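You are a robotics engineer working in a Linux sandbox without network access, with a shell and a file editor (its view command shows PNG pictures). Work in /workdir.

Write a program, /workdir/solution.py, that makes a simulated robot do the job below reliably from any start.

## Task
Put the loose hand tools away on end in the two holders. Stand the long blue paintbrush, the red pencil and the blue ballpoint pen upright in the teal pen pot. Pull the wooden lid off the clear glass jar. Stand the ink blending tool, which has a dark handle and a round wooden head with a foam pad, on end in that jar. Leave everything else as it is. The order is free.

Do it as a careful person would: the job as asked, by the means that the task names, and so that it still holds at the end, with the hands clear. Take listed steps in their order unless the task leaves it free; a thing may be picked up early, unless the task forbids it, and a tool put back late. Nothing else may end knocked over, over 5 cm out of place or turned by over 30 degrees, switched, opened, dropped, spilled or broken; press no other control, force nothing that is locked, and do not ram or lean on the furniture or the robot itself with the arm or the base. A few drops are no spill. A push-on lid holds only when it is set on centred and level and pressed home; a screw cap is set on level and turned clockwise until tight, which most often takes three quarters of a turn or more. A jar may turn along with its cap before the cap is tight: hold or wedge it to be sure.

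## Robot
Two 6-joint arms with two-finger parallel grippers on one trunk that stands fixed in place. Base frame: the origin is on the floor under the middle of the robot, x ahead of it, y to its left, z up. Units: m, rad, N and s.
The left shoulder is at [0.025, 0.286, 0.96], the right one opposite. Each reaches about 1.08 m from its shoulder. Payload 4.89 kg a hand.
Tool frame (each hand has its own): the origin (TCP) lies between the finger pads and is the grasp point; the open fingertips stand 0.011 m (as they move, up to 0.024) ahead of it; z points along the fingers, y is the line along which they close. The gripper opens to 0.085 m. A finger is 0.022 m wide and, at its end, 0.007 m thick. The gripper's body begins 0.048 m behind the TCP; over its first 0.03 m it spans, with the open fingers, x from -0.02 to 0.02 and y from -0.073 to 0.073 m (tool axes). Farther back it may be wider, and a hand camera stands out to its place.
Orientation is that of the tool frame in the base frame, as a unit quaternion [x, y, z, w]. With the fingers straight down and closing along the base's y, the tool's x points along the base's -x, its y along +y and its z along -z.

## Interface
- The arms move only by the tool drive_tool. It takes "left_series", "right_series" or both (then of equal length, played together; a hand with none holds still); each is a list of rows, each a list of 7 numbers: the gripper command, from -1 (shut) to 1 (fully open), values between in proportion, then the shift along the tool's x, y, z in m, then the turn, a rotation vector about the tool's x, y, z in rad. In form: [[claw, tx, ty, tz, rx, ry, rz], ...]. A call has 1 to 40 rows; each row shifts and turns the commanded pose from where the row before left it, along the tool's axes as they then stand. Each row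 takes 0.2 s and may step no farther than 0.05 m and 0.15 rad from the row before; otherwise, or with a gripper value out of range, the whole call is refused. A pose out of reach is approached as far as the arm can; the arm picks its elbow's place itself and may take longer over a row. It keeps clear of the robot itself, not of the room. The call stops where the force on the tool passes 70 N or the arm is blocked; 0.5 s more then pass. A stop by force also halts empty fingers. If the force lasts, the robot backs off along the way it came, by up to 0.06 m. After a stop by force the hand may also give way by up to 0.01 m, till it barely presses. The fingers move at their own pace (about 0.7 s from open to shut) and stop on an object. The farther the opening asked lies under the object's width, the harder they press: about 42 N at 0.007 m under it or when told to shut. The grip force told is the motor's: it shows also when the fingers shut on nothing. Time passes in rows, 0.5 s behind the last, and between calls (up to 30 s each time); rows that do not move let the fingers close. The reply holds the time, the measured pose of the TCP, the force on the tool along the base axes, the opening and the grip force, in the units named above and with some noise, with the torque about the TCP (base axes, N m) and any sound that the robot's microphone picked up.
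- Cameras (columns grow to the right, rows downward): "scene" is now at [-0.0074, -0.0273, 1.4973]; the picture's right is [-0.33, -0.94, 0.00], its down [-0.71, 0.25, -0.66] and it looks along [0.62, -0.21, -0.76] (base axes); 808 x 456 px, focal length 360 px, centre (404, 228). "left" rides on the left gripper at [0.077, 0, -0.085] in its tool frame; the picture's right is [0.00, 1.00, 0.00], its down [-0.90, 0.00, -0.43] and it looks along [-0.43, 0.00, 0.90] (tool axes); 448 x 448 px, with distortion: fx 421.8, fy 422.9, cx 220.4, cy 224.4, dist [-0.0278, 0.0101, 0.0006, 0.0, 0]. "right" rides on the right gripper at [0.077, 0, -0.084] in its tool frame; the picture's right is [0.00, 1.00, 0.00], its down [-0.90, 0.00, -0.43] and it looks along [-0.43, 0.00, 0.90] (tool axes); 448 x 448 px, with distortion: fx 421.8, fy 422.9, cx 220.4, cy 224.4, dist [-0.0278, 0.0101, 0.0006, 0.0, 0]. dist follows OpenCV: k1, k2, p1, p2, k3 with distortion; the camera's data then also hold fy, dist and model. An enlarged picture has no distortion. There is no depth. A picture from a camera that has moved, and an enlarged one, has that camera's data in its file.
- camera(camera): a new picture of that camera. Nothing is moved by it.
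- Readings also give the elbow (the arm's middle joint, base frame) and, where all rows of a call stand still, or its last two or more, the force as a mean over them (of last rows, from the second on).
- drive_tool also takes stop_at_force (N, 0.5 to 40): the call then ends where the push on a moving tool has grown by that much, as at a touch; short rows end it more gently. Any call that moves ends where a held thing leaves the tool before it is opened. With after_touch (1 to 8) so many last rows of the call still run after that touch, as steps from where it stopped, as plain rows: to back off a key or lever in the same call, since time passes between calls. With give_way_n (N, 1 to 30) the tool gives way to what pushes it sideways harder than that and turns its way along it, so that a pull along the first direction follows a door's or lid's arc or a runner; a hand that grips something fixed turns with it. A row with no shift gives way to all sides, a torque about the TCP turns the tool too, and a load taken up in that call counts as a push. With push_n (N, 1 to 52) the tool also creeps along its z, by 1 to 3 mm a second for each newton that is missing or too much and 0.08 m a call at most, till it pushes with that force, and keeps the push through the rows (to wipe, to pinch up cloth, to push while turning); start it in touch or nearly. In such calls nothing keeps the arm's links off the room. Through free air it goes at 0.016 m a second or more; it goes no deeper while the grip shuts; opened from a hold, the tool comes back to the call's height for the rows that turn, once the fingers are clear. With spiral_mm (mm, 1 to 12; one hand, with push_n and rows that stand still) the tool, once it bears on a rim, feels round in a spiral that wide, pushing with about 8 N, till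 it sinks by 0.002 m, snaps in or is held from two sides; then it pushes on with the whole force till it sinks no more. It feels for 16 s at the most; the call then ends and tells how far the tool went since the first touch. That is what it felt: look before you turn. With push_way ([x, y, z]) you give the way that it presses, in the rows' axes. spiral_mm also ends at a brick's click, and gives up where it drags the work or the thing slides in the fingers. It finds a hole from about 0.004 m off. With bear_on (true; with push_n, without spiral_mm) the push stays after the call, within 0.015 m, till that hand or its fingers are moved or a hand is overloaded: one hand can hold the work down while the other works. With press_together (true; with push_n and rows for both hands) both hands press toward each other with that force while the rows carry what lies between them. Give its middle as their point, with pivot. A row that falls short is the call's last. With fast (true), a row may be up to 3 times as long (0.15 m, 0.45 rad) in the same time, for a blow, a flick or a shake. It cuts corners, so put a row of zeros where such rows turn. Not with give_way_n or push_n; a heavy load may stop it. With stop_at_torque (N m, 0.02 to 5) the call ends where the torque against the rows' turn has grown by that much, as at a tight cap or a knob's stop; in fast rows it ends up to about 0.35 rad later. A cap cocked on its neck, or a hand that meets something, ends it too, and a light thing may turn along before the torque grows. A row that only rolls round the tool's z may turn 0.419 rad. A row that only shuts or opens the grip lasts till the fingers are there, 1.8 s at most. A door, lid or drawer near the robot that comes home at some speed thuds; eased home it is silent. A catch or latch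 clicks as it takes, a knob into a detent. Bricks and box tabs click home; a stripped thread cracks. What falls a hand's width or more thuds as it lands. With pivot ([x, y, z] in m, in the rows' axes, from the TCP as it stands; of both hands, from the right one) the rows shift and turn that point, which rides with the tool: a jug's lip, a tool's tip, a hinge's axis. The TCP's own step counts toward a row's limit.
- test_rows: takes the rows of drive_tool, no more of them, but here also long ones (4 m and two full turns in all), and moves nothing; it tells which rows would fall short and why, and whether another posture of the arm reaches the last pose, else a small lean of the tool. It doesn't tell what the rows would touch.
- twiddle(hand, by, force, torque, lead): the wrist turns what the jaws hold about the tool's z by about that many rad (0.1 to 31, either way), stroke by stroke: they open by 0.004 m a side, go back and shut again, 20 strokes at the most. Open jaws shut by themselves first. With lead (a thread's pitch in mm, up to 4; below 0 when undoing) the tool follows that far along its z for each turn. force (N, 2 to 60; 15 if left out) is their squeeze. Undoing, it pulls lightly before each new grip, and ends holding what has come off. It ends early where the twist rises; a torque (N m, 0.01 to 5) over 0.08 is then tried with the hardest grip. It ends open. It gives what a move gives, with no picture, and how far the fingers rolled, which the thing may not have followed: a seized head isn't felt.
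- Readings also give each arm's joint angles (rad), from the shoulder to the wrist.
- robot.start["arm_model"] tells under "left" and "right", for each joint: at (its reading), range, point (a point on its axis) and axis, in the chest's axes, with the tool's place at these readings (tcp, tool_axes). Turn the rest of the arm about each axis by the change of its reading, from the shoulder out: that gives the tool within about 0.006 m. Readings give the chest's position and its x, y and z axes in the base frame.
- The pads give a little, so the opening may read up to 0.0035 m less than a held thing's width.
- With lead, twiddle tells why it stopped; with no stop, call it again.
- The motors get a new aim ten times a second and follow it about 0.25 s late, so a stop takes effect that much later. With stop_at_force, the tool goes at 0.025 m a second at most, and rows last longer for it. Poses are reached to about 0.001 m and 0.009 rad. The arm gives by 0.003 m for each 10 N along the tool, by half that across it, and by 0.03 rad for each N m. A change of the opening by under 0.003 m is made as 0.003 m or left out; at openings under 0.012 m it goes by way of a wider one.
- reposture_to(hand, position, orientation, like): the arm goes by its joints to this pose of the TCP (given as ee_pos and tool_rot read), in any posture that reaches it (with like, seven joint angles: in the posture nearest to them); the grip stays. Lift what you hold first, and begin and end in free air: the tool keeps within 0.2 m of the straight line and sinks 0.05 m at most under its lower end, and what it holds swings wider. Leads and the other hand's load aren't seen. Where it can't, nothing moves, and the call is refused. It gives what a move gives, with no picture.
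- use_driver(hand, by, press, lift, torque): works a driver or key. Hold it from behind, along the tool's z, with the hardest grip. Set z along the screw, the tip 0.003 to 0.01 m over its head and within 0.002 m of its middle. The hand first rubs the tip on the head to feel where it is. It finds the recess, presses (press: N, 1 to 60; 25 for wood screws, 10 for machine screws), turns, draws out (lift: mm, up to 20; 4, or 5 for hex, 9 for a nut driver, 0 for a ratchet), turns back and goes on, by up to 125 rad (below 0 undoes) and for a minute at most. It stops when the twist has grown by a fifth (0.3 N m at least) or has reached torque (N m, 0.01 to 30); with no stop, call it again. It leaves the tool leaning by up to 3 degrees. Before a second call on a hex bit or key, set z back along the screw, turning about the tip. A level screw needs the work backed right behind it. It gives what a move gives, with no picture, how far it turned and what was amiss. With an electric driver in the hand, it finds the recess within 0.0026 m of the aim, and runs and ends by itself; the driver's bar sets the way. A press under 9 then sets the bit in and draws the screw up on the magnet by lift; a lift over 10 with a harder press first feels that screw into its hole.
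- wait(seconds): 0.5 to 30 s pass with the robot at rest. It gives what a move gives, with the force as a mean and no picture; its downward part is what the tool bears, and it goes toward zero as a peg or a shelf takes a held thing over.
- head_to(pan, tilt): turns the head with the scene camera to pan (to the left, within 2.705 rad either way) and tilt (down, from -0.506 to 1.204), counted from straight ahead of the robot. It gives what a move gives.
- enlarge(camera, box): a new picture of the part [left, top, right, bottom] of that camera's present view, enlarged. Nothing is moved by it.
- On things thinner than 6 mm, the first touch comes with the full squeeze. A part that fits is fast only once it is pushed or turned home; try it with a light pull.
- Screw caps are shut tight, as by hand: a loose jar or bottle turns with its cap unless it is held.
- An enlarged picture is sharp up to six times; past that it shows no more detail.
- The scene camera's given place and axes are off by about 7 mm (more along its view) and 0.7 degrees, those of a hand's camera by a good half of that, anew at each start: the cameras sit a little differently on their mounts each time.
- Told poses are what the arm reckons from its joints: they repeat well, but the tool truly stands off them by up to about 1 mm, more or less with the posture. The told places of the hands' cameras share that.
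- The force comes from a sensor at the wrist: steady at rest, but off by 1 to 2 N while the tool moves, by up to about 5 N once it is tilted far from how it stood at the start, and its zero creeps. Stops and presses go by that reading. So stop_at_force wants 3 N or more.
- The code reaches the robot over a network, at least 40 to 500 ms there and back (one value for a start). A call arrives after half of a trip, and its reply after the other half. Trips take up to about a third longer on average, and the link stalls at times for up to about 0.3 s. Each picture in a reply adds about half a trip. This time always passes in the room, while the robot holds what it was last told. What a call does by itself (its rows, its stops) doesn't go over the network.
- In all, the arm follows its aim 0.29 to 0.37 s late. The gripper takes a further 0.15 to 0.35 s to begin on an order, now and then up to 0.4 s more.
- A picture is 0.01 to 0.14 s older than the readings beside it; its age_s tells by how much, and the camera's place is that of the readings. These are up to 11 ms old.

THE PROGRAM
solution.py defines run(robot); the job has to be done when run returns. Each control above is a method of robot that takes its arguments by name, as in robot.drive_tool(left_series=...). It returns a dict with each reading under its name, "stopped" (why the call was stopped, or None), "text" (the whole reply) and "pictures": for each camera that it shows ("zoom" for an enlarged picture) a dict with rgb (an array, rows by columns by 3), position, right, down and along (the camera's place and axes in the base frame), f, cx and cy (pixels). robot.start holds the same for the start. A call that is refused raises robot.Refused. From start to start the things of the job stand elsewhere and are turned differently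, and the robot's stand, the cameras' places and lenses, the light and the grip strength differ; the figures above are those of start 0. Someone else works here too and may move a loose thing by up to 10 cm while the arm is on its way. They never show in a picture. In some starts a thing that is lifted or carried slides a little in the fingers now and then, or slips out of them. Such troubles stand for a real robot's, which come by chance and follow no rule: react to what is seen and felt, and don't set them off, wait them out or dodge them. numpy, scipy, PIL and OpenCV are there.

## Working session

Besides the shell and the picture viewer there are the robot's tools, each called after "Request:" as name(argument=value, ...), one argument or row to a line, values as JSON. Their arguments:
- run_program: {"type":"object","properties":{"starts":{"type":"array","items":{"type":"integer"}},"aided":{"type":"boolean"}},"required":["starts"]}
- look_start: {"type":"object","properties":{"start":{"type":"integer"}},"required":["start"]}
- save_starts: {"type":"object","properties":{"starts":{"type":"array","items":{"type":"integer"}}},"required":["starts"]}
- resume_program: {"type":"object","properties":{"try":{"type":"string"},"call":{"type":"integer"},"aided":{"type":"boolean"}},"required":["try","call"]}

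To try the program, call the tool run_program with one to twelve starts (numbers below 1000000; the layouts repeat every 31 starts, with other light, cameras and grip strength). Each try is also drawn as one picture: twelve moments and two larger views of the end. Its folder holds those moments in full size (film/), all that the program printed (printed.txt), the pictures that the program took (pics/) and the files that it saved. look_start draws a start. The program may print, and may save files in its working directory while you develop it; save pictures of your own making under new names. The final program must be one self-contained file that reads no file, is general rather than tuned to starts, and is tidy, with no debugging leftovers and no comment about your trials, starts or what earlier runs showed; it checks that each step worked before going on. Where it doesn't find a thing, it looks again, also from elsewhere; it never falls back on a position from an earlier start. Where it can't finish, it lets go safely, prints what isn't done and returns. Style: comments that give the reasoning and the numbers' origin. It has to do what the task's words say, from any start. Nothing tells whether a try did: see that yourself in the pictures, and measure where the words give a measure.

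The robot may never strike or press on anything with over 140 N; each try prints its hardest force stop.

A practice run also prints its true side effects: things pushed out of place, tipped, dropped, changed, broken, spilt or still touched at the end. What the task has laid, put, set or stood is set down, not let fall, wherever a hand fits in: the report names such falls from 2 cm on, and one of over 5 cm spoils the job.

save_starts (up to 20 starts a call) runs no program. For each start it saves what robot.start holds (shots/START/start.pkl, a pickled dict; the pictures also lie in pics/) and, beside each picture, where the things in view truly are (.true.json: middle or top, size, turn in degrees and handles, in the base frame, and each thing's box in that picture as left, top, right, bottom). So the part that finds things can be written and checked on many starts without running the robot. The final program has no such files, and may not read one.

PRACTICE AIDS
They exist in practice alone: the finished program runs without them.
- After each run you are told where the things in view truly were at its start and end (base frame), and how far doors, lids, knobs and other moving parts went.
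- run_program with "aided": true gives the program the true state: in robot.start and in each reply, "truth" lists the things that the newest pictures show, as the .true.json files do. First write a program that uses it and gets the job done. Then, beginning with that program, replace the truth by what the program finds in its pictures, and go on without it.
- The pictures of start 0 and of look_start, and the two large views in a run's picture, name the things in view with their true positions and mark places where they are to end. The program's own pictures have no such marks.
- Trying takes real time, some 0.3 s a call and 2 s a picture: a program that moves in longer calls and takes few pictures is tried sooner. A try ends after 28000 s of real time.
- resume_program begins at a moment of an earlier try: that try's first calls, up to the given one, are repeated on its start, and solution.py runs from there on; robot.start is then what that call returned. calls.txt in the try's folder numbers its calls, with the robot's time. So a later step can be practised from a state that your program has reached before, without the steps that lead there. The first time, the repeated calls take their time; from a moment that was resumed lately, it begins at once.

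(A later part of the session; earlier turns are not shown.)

Request:
run_program(
  starts=[384,385,386,387,388,389,390,391,392,393,394,395],
)

```text
start 384: the program ran to its end; ended at 963 s after 424 calls; force stops 0; side effects: none; picture: runs/029_start384/film.png
truly, at the start (base frame, m): art brush middle [0.841, 0.173, 0.765], turned -60.0 degrees; teal pen pot middle [0.714, 0.019, 0.809], turned 169.0 degrees; pencil middle [0.638, 0.249, 0.764], turned 90.0 degrees; pen middle [0.754, -0.338, 0.765], turned -6.0 degrees; glass storage jar middle [0.773, -0.124, 0.807], turned -157.0 degrees; ink blending tool middle [0.794, 0.36, 0.775], turned -90.0 degrees; lid middle [0.773, -0.124, 0.857], turned -157.0 degrees
truly, at the end (base frame, m): art brush middle [0.712, 0.055, 0.876], turned 94.0 degrees; teal pen pot middle [0.713, 0.02, 0.809], turned 167.0 degrees; pencil middle [0.744, 0.019, 0.849], turned 4.0 degrees; pen middle [0.712, -0.005, 0.834], turned 83.0 degrees; glass storage jar middle [0.772, -0.124, 0.807], turned -157.0 degrees; ink blending tool middle [0.774, -0.118, 0.805], turned -125.0 degrees; lid middle [0.707, -0.242, 0.773], turned -157.0 degrees
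truly, parts that move: bottom page margin turns from -150 (shut) to 150 (open) degrees: 0 at the start, 0 to 0 on the way, 0 at the end; press crank turns from 0 (shut) to 360 (open) degrees: 0 at the start, 0 to 0 on the way, 0 at the end; lower page margin turns from -150 (shut) to 150 (open) degrees: -0 at the start, -0 to -0 on the way, -0 at the end; embossing folder lid turns from 0 (shut) to 78 (open) degrees: -0 at the start, -0 to -0 on the way, -0 at the end; press bed slides from 0 (shut) to 165 (open) mm: 0 at the start, 0 to 0 on the way, 0 at the end
Could not stand the pencil in the pot: the right arm was stopped: stopped in row 7 (right hand): the held thing left the tool; the commanded pose is now the measured one
The job is done.
calls 424 pics 81 real 1297 cpu 116

start 385: the program ran to its end; ended at 752 s after 374 calls; force stops 0; side effects: none; picture: runs/029_start385/film.png
truly, at the start (base frame, m): art brush middle [0.752, 0.244, 0.765], turned 3.0 degrees; teal pen pot middle [0.835, 0.028, 0.809], turned 173.0 degrees; pencil middle [0.815, 0.142, 0.764], turned -1.0 degrees; pen middle [0.82, -0.255, 0.765], turned -56.0 degrees; glass storage jar middle [0.671, -0.309, 0.807], turned -99.0 degrees; ink blending tool middle [0.794, 0.31, 0.775], turned -90.0 degrees; lid middle [0.671, -0.309, 0.857], turned -99.0 degrees
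truly, at the end (base frame, m): art brush middle [0.834, 0.064, 0.876], turned 91.0 degrees; teal pen pot middle [0.835, 0.03, 0.809], turned 173.0 degrees; pencil middle [0.804, 0.031, 0.849], turned -180.0 degrees; pen middle [0.832, 0.005, 0.834], turned 92.0 degrees; glass storage jar middle [0.67, -0.31, 0.807], turned -99.0 degrees; ink blending tool middle [0.676, -0.314, 0.805], turned 144.0 degrees
truly, parts that move: press crank turns from 0 (shut) to 360 (open) degrees: 0 at the start, 0 to 0 on the way, 0 at the end; bottom page margin turns from -150 (shut) to 150 (open) degrees: 0 at the start, 0 to 0 on the way, 0 at the end; lower page margin turns from -150 (shut) to 150 (open) degrees: -0 at the start, -0 to -0 on the way, -0 at the end; embossing folder lid turns from 0 (shut) to 78 (open) degrees: -0 at the start, -0 to -0 on the way, -0 at the end; press bed slides from 0 (shut) to 165 (open) mm: 0 at the start, 0 to 0 on the way, 0 at the end
Could not stand the pencil in the pot: the left arm was stopped: stopped in row 6 (left hand): the held thing left the tool; the commanded pose is now the measured one
The job is done.
calls 374 pics 75 real 1005 cpu 111

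start 386: the program ran to its end; ended at 763 s after 362 calls; force stops 0; side effects: none; picture: runs/029_start386/film.png
truly, at the start (base frame, m): art brush middle [0.866, 0.201, 0.765], turned -65.0 degrees; teal pen pot middle [0.916, -0.147, 0.809], turned 79.0 degrees; pencil middle [0.775, 0.201, 0.764], turned 87.0 degrees; pen middle [0.822, -0.367, 0.765], turned -91.0 degrees; glass storage jar middle [0.735, -0.163, 0.807], turned -142.0 degrees; ink blending tool middle [0.844, 0.36, 0.775], turned -90.0 degrees; lid middle [0.735, -0.163, 0.857], turned -142.0 degrees
truly, at the end (base frame, m): art brush middle [0.913, -0.185, 0.876], turned -79.0 degrees; teal pen pot middle [0.916, -0.15, 0.809], turned 78.0 degrees; pencil middle [0.942, -0.134, 0.849], turned 31.0 degrees; pen middle [0.892, -0.137, 0.834], turned -31.0 degrees; glass storage jar middle [0.735, -0.163, 0.807], turned -142.0 degrees; ink blending tool middle [0.735, -0.158, 0.805], turned 159.0 degrees
truly, parts that move: bottom page margin turns from -150 (shut) to 150 (open) degrees: 0 at the start, 0 to 0 on the way, 0 at the end; lower page margin turns from -150 (shut) to 150 (open) degrees: -0 at the start, -0 to -0 on the way, -0 at the end; embossing folder lid turns from 0 (shut) to 78 (open) degrees: -0 at the start, -0 to -0 on the way, -0 at the end; press bed slides from 0 (shut) to 165 (open) mm: 0 at the start, 0 to 0 on the way, 0 at the end; press crank turns from 0 (shut) to 360 (open) degrees: 0 at the start, 0 to 0 on the way, 0 at the end; dotted tape end turns from -70 (shut) to 70 (open) degrees: -0 at the start, -0 to -0 on the way, -0 at the end
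Could not stand the paintbrush in the pot: the paintbrush is not where it was
The job is done.
calls 362 pics 75 real 1057 cpu 111

start 387: the program ran to its end; ended at 798 s after 396 calls; force stops 0; side effects: none; picture: runs/029_start387/film.png
truly, at the start (base frame, m): art brush middle [0.73, 0.073, 0.765], turned 113.0 degrees; teal pen pot middle [0.826, -0.096, 0.809], turned -81.0 degrees; pencil middle [0.685, -0.09, 0.764], turned 26.0 degrees; pen middle [0.668, -0.348, 0.765], turned -74.0 degrees; glass storage jar middle [0.808, -0.327, 0.807], turned -40.0 degrees; ink blending tool middle [0.744, 0.31, 0.775], turned -90.0 degrees; lid middle [0.808, -0.327, 0.857], turned -40.0 degrees
truly, at the end (base frame, m): art brush middle [0.826, -0.134, 0.876], turned -83.0 degrees; teal pen pot middle [0.826, -0.1, 0.809], turned -82.0 degrees; pencil middle [0.795, -0.101, 0.849], turned -180.0 degrees; pen middle [0.838, -0.077, 0.834], turned -118.0 degrees; glass storage jar middle [0.809, -0.329, 0.807], turned -40.0 degrees; ink blending tool middle [0.808, -0.326, 0.805], turned 175.0 degrees; lid middle [0.779, -0.507, 0.773], turned -44.0 degrees
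truly, parts that move: press crank turns from 0 (shut) to 360 (open) degrees: 0 at the start, 0 to 0 on the way, 0 at the end; bottom page margin turns from -150 (shut) to 150 (open) degrees: 0 at the start, 0 to 0 on the way, 0 at the end; lower page margin turns from -150 (shut) to 150 (open) degrees: -0 at the start, -0 to -0 on the way, -0 at the end; embossing folder lid turns from 0 (shut) to 78 (open) degrees: -0 at the start, -0 to -0 on the way, -0 at the end; press bed slides from 0 (shut) to 165 (open) mm: 0 at the start, 0 to 0 on the way, 0 at the end
Could not stand the pencil in the pot: the right arm was stopped: stopped in row 6 (right hand): the held thing left the tool; the commanded pose is now the measured one
The job is done.
calls 396 pics 80 real 1063 cpu 115

start 388: the program ran to its end; ended at 742 s after 367 calls; force stops 0; side effects: none; picture: runs/029_start388/film.png
truly, at the start (base frame, m): art brush middle [0.632, -0.003, 0.765], turned 54.0 degrees; teal pen pot middle [0.78, -0.255, 0.809], turned 154.0 degrees; pencil middle [0.826, -0.09, 0.764], turned -89.0 degrees; pen middle [0.638, -0.29, 0.765], turned -80.0 degrees; glass storage jar middle [0.695, -0.454, 0.807], turned -103.0 degrees; ink blending tool middle [0.744, 0.26, 0.775], turned -90.0 degrees; lid middle [0.695, -0.454, 0.857], turned -103.0 degrees
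truly, at the end (base frame, m): art brush middle [0.759, -0.287, 0.876], turned -108.0 degrees; teal pen pot middle [0.777, -0.258, 0.809], turned 154.0 degrees; pencil middle [0.804, -0.273, 0.849], turned -36.0 degrees; pen middle [0.788, -0.234, 0.834], turned -120.0 degrees; glass storage jar middle [0.697, -0.454, 0.807], turned -103.0 degrees; ink blending tool middle [0.696, -0.454, 0.805], turned 128.0 degrees
truly, parts that move: embossing folder lid turns from 0 (shut) to 78 (open) degrees: -0 at the start, -0 to -0 on the way, -0 at the end; press bed slides from 0 (shut) to 165 (open) mm: 0 at the start, 0 to 0 on the way, 0 at the end; press crank turns from 0 (shut) to 360 (open) degrees: 0 at the start, 0 to 0 on the way, 0 at the end; bottom page margin turns from -150 (shut) to 150 (open) degrees: 0 at the start, 0 to 0 on the way, 0 at the end; lower page margin turns from -150 (shut) to 150 (open) degrees: -0 at the start, -0 to -0 on the way, -0 at the end
The job is done.
calls 367 pics 74 real 988 cpu 105

start 389: the program ran to its end; ended at 1080 s after 511 calls; force stops 0; side effects: none; picture: runs/029_start389/film.png
truly, at the start (base frame, m): art brush middle [0.856, 0.248, 0.765], turned 4.0 degrees; teal pen pot middle [0.824, -0.135, 0.809], turned -66.0 degrees; pencil middle [0.681, 0.006, 0.764], turned -135.0 degrees; pen middle [0.67, -0.165, 0.765], turned 63.0 degrees; glass storage jar middle [0.842, -0.453, 0.807], turned 44.0 degrees; ink blending tool middle [0.794, 0.31, 0.775], turned -90.0 degrees; lid middle [0.842, -0.453, 0.857], turned 44.0 degrees
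truly, at the end (base frame, m): art brush middle [0.817, -0.205, 0.876], turned -90.0 degrees; teal pen pot middle [0.818, -0.17, 0.809], turned -75.0 degrees; pencil middle [0.79, -0.157, 0.849], turned 155.0 degrees; pen middle [0.84, -0.156, 0.834], turned -146.0 degrees; glass storage jar middle [0.839, -0.456, 0.807], turned 45.0 degrees; ink blending tool middle [0.84, -0.453, 0.805], turned -156.0 degrees; lid middle [0.711, -0.568, 0.773], turned 45.0 degrees
truly, parts that move: bottom page margin turns from -150 (shut) to 150 (open) degrees: 0 at the start, 0 to 0 on the way, 0 at the end; lower page margin turns from -150 (shut) to 150 (open) degrees: -0 at the start, -0 to -0 on the way, -0 at the end; leaf tape end turns from -70 (shut) to 70 (open) degrees: 0 at the start, 0 to 0 on the way, 0 at the end; embossing folder lid turns from 0 (shut) to 78 (open) degrees: -0 at the start, -0 to -0 on the way, -0 at the end; press bed slides from 0 (shut) to 165 (open) mm: 0 at the start, 0 to 0 on the way, 0 at the end
The job is done.
calls 511 pics 94 real 1399 cpu 140

start 390: the program ran to its end; ended at 782 s after 370 calls; force stops 0; side effects: none; picture: runs/029_start390/film.png
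truly, at the start (base frame, m): art brush middle [0.757, 0.112, 0.765], turned 95.0 degrees; teal pen pot middle [0.769, -0.139, 0.809], turned -82.0 degrees; pencil middle [0.672, 0.116, 0.764], turned -96.0 degrees; pen middle [0.75, -0.59, 0.765], turned -144.0 degrees; glass storage jar middle [0.797, -0.431, 0.807], turned -117.0 degrees; ink blending tool middle [0.744, 0.26, 0.775], turned -90.0 degrees; lid middle [0.797, -0.431, 0.857], turned -117.0 degrees
truly, at the end (base frame, m): art brush middle [0.768, -0.177, 0.876], turned -90.0 degrees; teal pen pot middle [0.768, -0.143, 0.809], turned -81.0 degrees; pencil middle [0.741, -0.127, 0.849], turned 154.0 degrees; pen middle [0.782, -0.12, 0.834], turned -124.0 degrees; glass storage jar middle [0.798, -0.432, 0.807], turned -116.0 degrees; ink blending tool middle [0.799, -0.436, 0.805], turned -171.0 degrees; lid middle [0.658, -0.51, 0.773], turned -116.0 degrees
truly, parts that move: embossing folder lid turns from 0 (shut) to 78 (open) degrees: -0 at the start, -0 to -0 on the way, -0 at the end; press bed slides from 0 (shut) to 165 (open) mm: 0 at the start, 0 to 0 on the way, 0 at the end; press crank turns from 0 (shut) to 360 (open) degrees: 0 at the start, 0 to 0 on the way, 0 at the end; bottom page margin turns from -150 (shut) to 150 (open) degrees: 0 at the start, 0 to 0 on the way, 0 at the end; lower page margin turns from -150 (shut) to 150 (open) degrees: -0 at the start, -0 to -0 on the way, -0 at the end; leaf tape end turns from -70 (shut) to 70 (open) degrees: 0 at the start, 0 to 0 on the way, 0 at the end
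The job is done.
calls 370 pics 75 real 1008 cpu 117

start 391: the program ran to its end; ended at 800 s after 410 calls; force stops 0; side effects: none; picture: runs/029_start391/film.png
truly, at the start (base frame, m): art brush middle [0.853, 0.293, 0.765], turned -179.0 degrees; teal pen pot middle [0.872, 0.162, 0.809], turned -175.0 degrees; pencil middle [0.712, 0.053, 0.764], turned 98.0 degrees; pen middle [0.825, -0.514, 0.765], turned 58.0 degrees; glass storage jar middle [0.727, -0.183, 0.807], turned -105.0 degrees; ink blending tool middle [0.794, 0.36, 0.775], turned -90.0 degrees; lid middle [0.727, -0.183, 0.857], turned -105.0 degrees
truly, at the end (base frame, m): art brush middle [0.875, 0.2, 0.876], turned 95.0 degrees; teal pen pot middle [0.873, 0.165, 0.809], turned -174.0 degrees; pencil middle [0.904, 0.165, 0.849], turned 3.0 degrees; pen middle [0.876, 0.139, 0.834], turned 89.0 degrees; glass storage jar middle [0.727, -0.182, 0.807], turned -105.0 degrees; ink blending tool middle [0.73, -0.177, 0.805], turned -126.0 degrees
truly, parts that move: leaf tape end turns from -70 (shut) to 70 (open) degrees: 0 at the start, 0 to 0 on the way, 0 at the end; bottom page margin turns from -150 (shut) to 150 (open) degrees: 0 at the start, 0 to 0 on the way, 0 at the end; lower page margin turns from -150 (shut) to 150 (open) degrees: -0 at the start, -0 to -0 on the way, -0 at the end; embossing folder lid turns from 0 (shut) to 78 (open) degrees: -0 at the start, -0 to -0 on the way, -0 at the end; press bed slides from 0 (shut) to 165 (open) mm: 0 at the start, 0 to 0 on the way, 0 at the end; press crank turns from 0 (shut) to 360 (open) degrees: 0 at the start, 0 to 0 on the way, 0 at the end; punch catch drawer slides from 0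 (shut) to 100 (open) mm: 0 at the start, 0 to 0 on the way, 0 at the end
Could not stand the pen in the pot: the pen is not where it was
The job is done.
calls 410 pics 81 real 1063 cpu 107

start 392: the program ran to its end; ended at 760 s after 369 calls; force stops 0; side effects: none; picture: runs/029_start392/film.png
truly, at the start (base frame, m): art brush middle [0.762, 0.06, 0.765], turned 82.0 degrees; teal pen pot middle [0.801, -0.121, 0.809], turned 144.0 degrees; pencil middle [0.637, 0.037, 0.764], turned -29.0 degrees; pen middle [0.634, -0.452, 0.765], turned -101.0 degrees; glass storage jar middle [0.727, -0.453, 0.807], turned -156.0 degrees; ink blending tool middle [0.744, 0.26, 0.775], turned -90.0 degrees; lid middle [0.727, -0.453, 0.857], turned -156.0 degrees
truly, at the end (base frame, m): art brush middle [0.802, -0.157, 0.876], turned -81.0 degrees; teal pen pot middle [0.8, -0.122, 0.809], turned 144.0 degrees; pencil middle [0.769, -0.126, 0.849], turned -164.0 degrees; pen middle [0.812, -0.099, 0.834], turned -120.0 degrees; glass storage jar middle [0.729, -0.454, 0.807], turned -156.0 degrees; ink blending tool middle [0.728, -0.451, 0.805], turned -139.0 degrees
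truly, parts that move: embossing folder lid turns from 0 (shut) to 78 (open) degrees: -0 at the start, -0 to -0 on the way, -0 at the end; press bed slides from 0 (shut) to 165 (open) mm: 0 at the start, 0 to 0 on the way, 0 at the end; press crank turns from 0 (shut) to 360 (open) degrees: 0 at the start, 0 to 0 on the way, 0 at the end; bottom page margin turns from -150 (shut) to 150 (open) degrees: 0 at the start, 0 to 0 on the way, 0 at the end; lower page margin turns from -150 (shut) to 150 (open) degrees: -0 at the start, -0 to -0 on the way, -0 at the end
The job is done.
calls 369 pics 74 real 1112 cpu 112

start 393: the program ran to its end; ended at 674 s after 344 calls; force stops 0; side effects: none; picture: runs/029_start393/film.png
truly, at the start (base frame, m): art brush middle [0.878, 0.114, 0.765], turned -89.0 degrees; teal pen pot middle [0.826, -0.061, 0.809], turned -173.0 degrees; pencil middle [0.784, 0.093, 0.764], turned -124.0 degrees; pen middle [0.865, -0.385, 0.765], turned 22.0 degrees; glass storage jar middle [0.814, -0.17, 0.807], turned -112.0 degrees; ink blending tool middle [0.844, 0.31, 0.775], turned -90.0 degrees; lid middle [0.814, -0.17, 0.857], turned -112.0 degrees
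truly, at the end (base frame, m): art brush middle [0.827, -0.097, 0.876], turned -82.0 degrees; teal pen pot middle [0.827, -0.062, 0.809], turned -173.0 degrees; pencil middle [0.858, -0.064, 0.849], turned 4.0 degrees; pen middle [0.815, -0.039, 0.834], turned -59.0 degrees; glass storage jar middle [0.814, -0.17, 0.807], turned -111.0 degrees; ink blending tool middle [0.819, -0.163, 0.805], turned -123.0 degrees; lid middle [0.768, -0.303, 0.773], turned -112.0 degrees
truly, parts that move: press crank turns from 0 (shut) to 360 (open) degrees: 0 at the start, 0 to 0 on the way, 0 at the end; bottom page margin turns from -150 (shut) to 150 (open) degrees: 0 at the start, 0 to 0 on the way, 0 at the end; lower page margin turns from -150 (shut) to 150 (open) degrees: -0 at the start, -0 to -0 on the way, -0 at the end; embossing folder lid turns from 0 (shut) to 78 (open) degrees: -0 at the start, -0 to -0 on the way, -0 at the end; press bed slides from 0 (shut) to 165 (open) mm: 0 at the start, 0 to 0 on the way, 0 at the end
The job is done.
calls 344 pics 69 real 869 cpu 94

start 394: the program ran to its end; ended at 1013 s after 432 calls; force stops 0; side effects: none; picture: runs/029_start394/film.png
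truly, at the start (base frame, m): art brush middle [0.838, 0.201, 0.765], turned -7.0 degrees; teal pen pot middle [0.863, -0.15, 0.809], turned -146.0 degrees; pencil middle [0.673, -0.059, 0.764], turned -50.0 degrees; pen middle [0.668, -0.485, 0.765], turned -113.0 degrees; glass storage jar middle [0.689, -0.205, 0.807], turned -22.0 degrees; ink blending tool middle [0.794, 0.26, 0.775], turned -90.0 degrees; lid middle [0.689, -0.205, 0.857], turned -22.0 degrees
truly, at the end (base frame, m): art brush middle [0.862, -0.188, 0.876], turned -88.0 degrees; teal pen pot middle [0.862, -0.153, 0.809], turned -144.0 degrees; pencil middle [0.836, -0.135, 0.849], turned 142.0 degrees; pen middle [0.874, -0.128, 0.834], turned -117.0 degrees; glass storage jar middle [0.689, -0.205, 0.807], turned -22.0 degrees; ink blending tool middle [0.695, -0.207, 0.805], turned 161.0 degrees
truly, parts that move: embossing folder lid turns from 0 (shut) to 78 (open) degrees: -0 at the start, -0 to -0 on the way, -0 at the end; press bed slides from 0 (shut) to 165 (open) mm: 0 at the start, 0 to 0 on the way, 0 at the end; press crank turns from 0 (shut) to 360 (open) degrees: 0 at the start, 0 to 0 on the way, 0 at the end; bottom page margin turns from -150 (shut) to 150 (open) degrees: 0 at the start, 0 to 0 on the way, 0 at the end; lower page margin turns from -150 (shut) to 150 (open) degrees: -0 at the start, -0 to -0 on the way, -0 at the end
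The job is done.
calls 432 pics 81 real 1351 cpu 114

start 395: the program ran to its end; ended at 835 s after 377 calls; force stops 0; side effects: none; picture: runs/029_start395/film.png
truly, at the start (base frame, m): art brush middle [0.81, 0.2, 0.765], turned 0.0 degrees; teal pen pot middle [0.775, -0.087, 0.809], turned 17.0 degrees; pencil middle [0.65, 0.302, 0.764], turned -96.0 degrees; pen middle [0.634, -0.496, 0.765], turned -155.0 degrees; glass storage jar middle [0.683, -0.326, 0.807], turned 107.0 degrees; ink blending tool middle [0.744, 0.26, 0.775], turned -90.0 degrees; lid middle [0.683, -0.326, 0.857], turned 107.0 degrees
truly, at the end (base frame, m): art brush middle [0.774, -0.123, 0.876], turned -79.0 degrees; teal pen pot middle [0.775, -0.088, 0.809], turned 17.0 degrees; pencil middle [0.744, -0.088, 0.849], turned 178.0 degrees; pen middle [0.774, -0.061, 0.834], turned -86.0 degrees; glass storage jar middle [0.681, -0.327, 0.807], turned 107.0 degrees; ink blending tool middle [0.674, -0.32, 0.805], turned 158.0 degrees
truly, parts that move: embossing folder lid turns from 0 (shut) to 78 (open) degrees: -0 at the start, -0 to -0 on the way, -0 at the end; press bed slides from 0 (shut) to 165 (open) mm: 0 at the start, 0 to 0 on the way, 0 at the end; press crank turns from 0 (shut) to 360 (open) degrees: 0 at the start, 0 to 0 on the way, 0 at the end; bottom page margin turns from -150 (shut) to 150 (open) degrees: 0 at the start, 0 to 0 on the way, 0 at the end; lower page margin turns from -150 (shut) to 150 (open) degrees: -0 at the start, -0 to -0 on the way, -0 at the end
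Could not stand the paintbrush in the pot: the left arm was stopped: stopped in row 6 (left hand): the held thing left the tool; the commanded pose is now the measured one
The job is done.
calls 377 pics 75 real 1088 cpu 116
```

```bash
cd /workdir; ls; ls runs | tail -15; grep -E 'can pot|PUT|INSERT|upright|held' runs/029_start389/trace.txt | head -100; cat runs/029_start389/printed.txt | tail -30
```

```text
dev
pics
runs
shots
solution.py
src
src_v1
src_v2
src_v3
src_v4
src_v5
start0
view
028_start329
028_start330
028_start331
029_start384
029_start385
029_start386
029_start387
029_start388
029_start389
029_start390
029_start391
029_start392
029_start393
029_start394
029_start395
  9     6   can pot [0.38, 0.82, 0.07] [ 0.801  -0.1466]  reach 2.0
 52    79   can pot [0.84] [ 0.8228 -0.1368]  reach 0.2
 55    83   can pot [0.78] [ 0.8009 -0.1466]  reach 0.06
 58    83   can pot [0.38, 0.81, 0.0] [ 0.8205 -0.1355]  reach 0.03
 95   180   can pot [0.38, 0.82, 0.0] [ 0.8231 -0.1355]  reach 0.03
117   233   can pot [0.38, 0.82, 0.0] [ 0.8231 -0.1359]  reach 0.03
117   233 PUT_AWAY ink blending tool
148   301 INSERT right
154   316   held ink blending tool 0.78 foot moved [-2.4  0.   0.2] swing 2.0  prior 
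170   349   upright ink blending tool 0.83 lean 0  prior 
175   354   can pot [0.38, 0.82, 0.0] [ 0.8229 -0.1358]  reach 0.03
175   354 PUT_AWAY paintbrush
178   362   can pot [0.95] [ 0.8226 -0.137 ]  reach 0.2
206   420 INSERT right
211   432   can pot [0.92] [ 0.8192 -0.1699]  reach 0.12
211   432   held paintbrush 0.87 foot moved [-31.6   0.   44. ] swing 3.4  prior 
214   436   can pot [0.8] [ 0.8193 -0.1673]  reach 0.2
221   447   can pot [0.94] [ 0.8193 -0.1685]  reach 0.12
221   447   held paintbrush 0.94 foot moved [-0.6  0.  -0.2] swing 0.2  prior 
237   486   upright paintbrush 0.65 lean 34  prior 
240   493   can pot [0.88] [ 0.8174 -0.1669]  reach 0.2
248   505   upright paintbrush 0.76 lean 32  prior 
258   530 INSERT right
263   539   can pot [0.85] [ 0.8179 -0.1673]  reach 0.12
263   539   held paintbrush 0.74 foot moved [ 1.   0.  -0.7] swing 1.8  prior 
281   582   upright paintbrush 0.87 lean 34  prior 
284   588   can pot [0.89] [ 0.8177 -0.1673]  reach 0.2
292   600   upright paintbrush 0.83 lean 34  prior 
302   624 INSERT right
307   632   can pot [0.93] [ 0.8227 -0.1698]  reach 0.12
307   632   held paintbrush 0.89 foot moved [ 1.5  0.  -2.3] swing 1.6  prior 
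325   674   upright paintbrush 0.78 lean 6  prior 
330   679   can pot [0.71, 0.79, 0.0] [ 0.8181 -0.1704]  reach 0.03
330   679 PUT_AWAY pen
333   686   can pot [0.85] [ 0.8175 -0.1711]  reach 0.2
359   738 INSERT right
365   755   can pot [0.85] [ 0.8185 -0.1707]  reach 0.12
365   755   held pen 0.76 foot moved [1.9 0.  1.9] swing 0.6  prior 
384   805   upright paintbrush 0.9 lean 6  prior 
384   805   upright pen 0.87 lean 12  prior 
389   813   can pot [0.6, 0.67, 0.0] [ 0.8164 -0.1703]  reach 0.03
389   813 PUT_AWAY pencil
392   818   can pot [0.84] [ 0.8171 -0.1711]  reach 0.2
418   874 INSERT right
423   887   can pot [0.82] [ 0.819  -0.1728]  reach 0.12
423   887   held pencil 0.78 foot moved [-1.1  0.   0.6] swing 0.6  prior 
442   935   upright paintbrush 0.84 lean 35  prior 
442   935   upright pencil 0.97 lean 10  prior 
442   935   upright pen 0.81 lean 11  prior 
447   948   can pot [0.79] [ 0.8169 -0.1715]  reach 0.2
453   957   upright paintbrush 0.59 lean 33  prior 
453   957   upright pencil 0.96 lean 10  prior 
453   957   upright pen 0.91 lean 11  prior 
463   984 INSERT right
468   993   can pot [0.83] [ 0.8204 -0.1716]  reach 0.12
468   993   held paintbrush 0.91 foot moved [ 3.   0.  -0.5] swing 2.9  prior 
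487  1040   upright paintbrush 0.78 lean 3  prior 
487  1040   upright pencil 0.96 lean 10  prior 
487  1040   upright pen 0.92 lean 12  prior 
492  1048   can pot [0.54, 0.6, 0.0] [ 0.8165 -0.1712]  reach 0.03
498  1056   upright ink blending tool 0.82 lean 1  prior 
506  1070   upright paintbrush 0.67 lean 6  prior 
506  1070   upright pencil 0.93 lean 10  prior 
506  1070   upright pen 0.84 lean 8  prior 
511  1079   can pot [0.56, 0.61, 0.0] [ 0.8172 -0.1725]  reach 0.03
The job is done.
calls 511 pics 94 real 1399 cpu 140
```

```bash
cd /workdir; wc -l src/*; cat dev/build.sh
```

```text
    21 src/00_head.py
   106 src/10_geometry.py
   131 src/20_arm.py
   109 src/25_things.py
   306 src/30_motion.py
   426 src/40_vision.py
   405 src/50_plan.py
   309 src/60_eyes.py
   377 src/70_job.py
  2190 total
#!/bin/bash
# build.sh [dev]: solution.py from src (with the logging wrapper if "dev")
cd /workdir; cat src/*.py > solution.py; [ "$1" = dev ] && cat dev/wrap.py >> solution.py; python -c "exec(open('solution.py').read())" && wc -l solution.py
```

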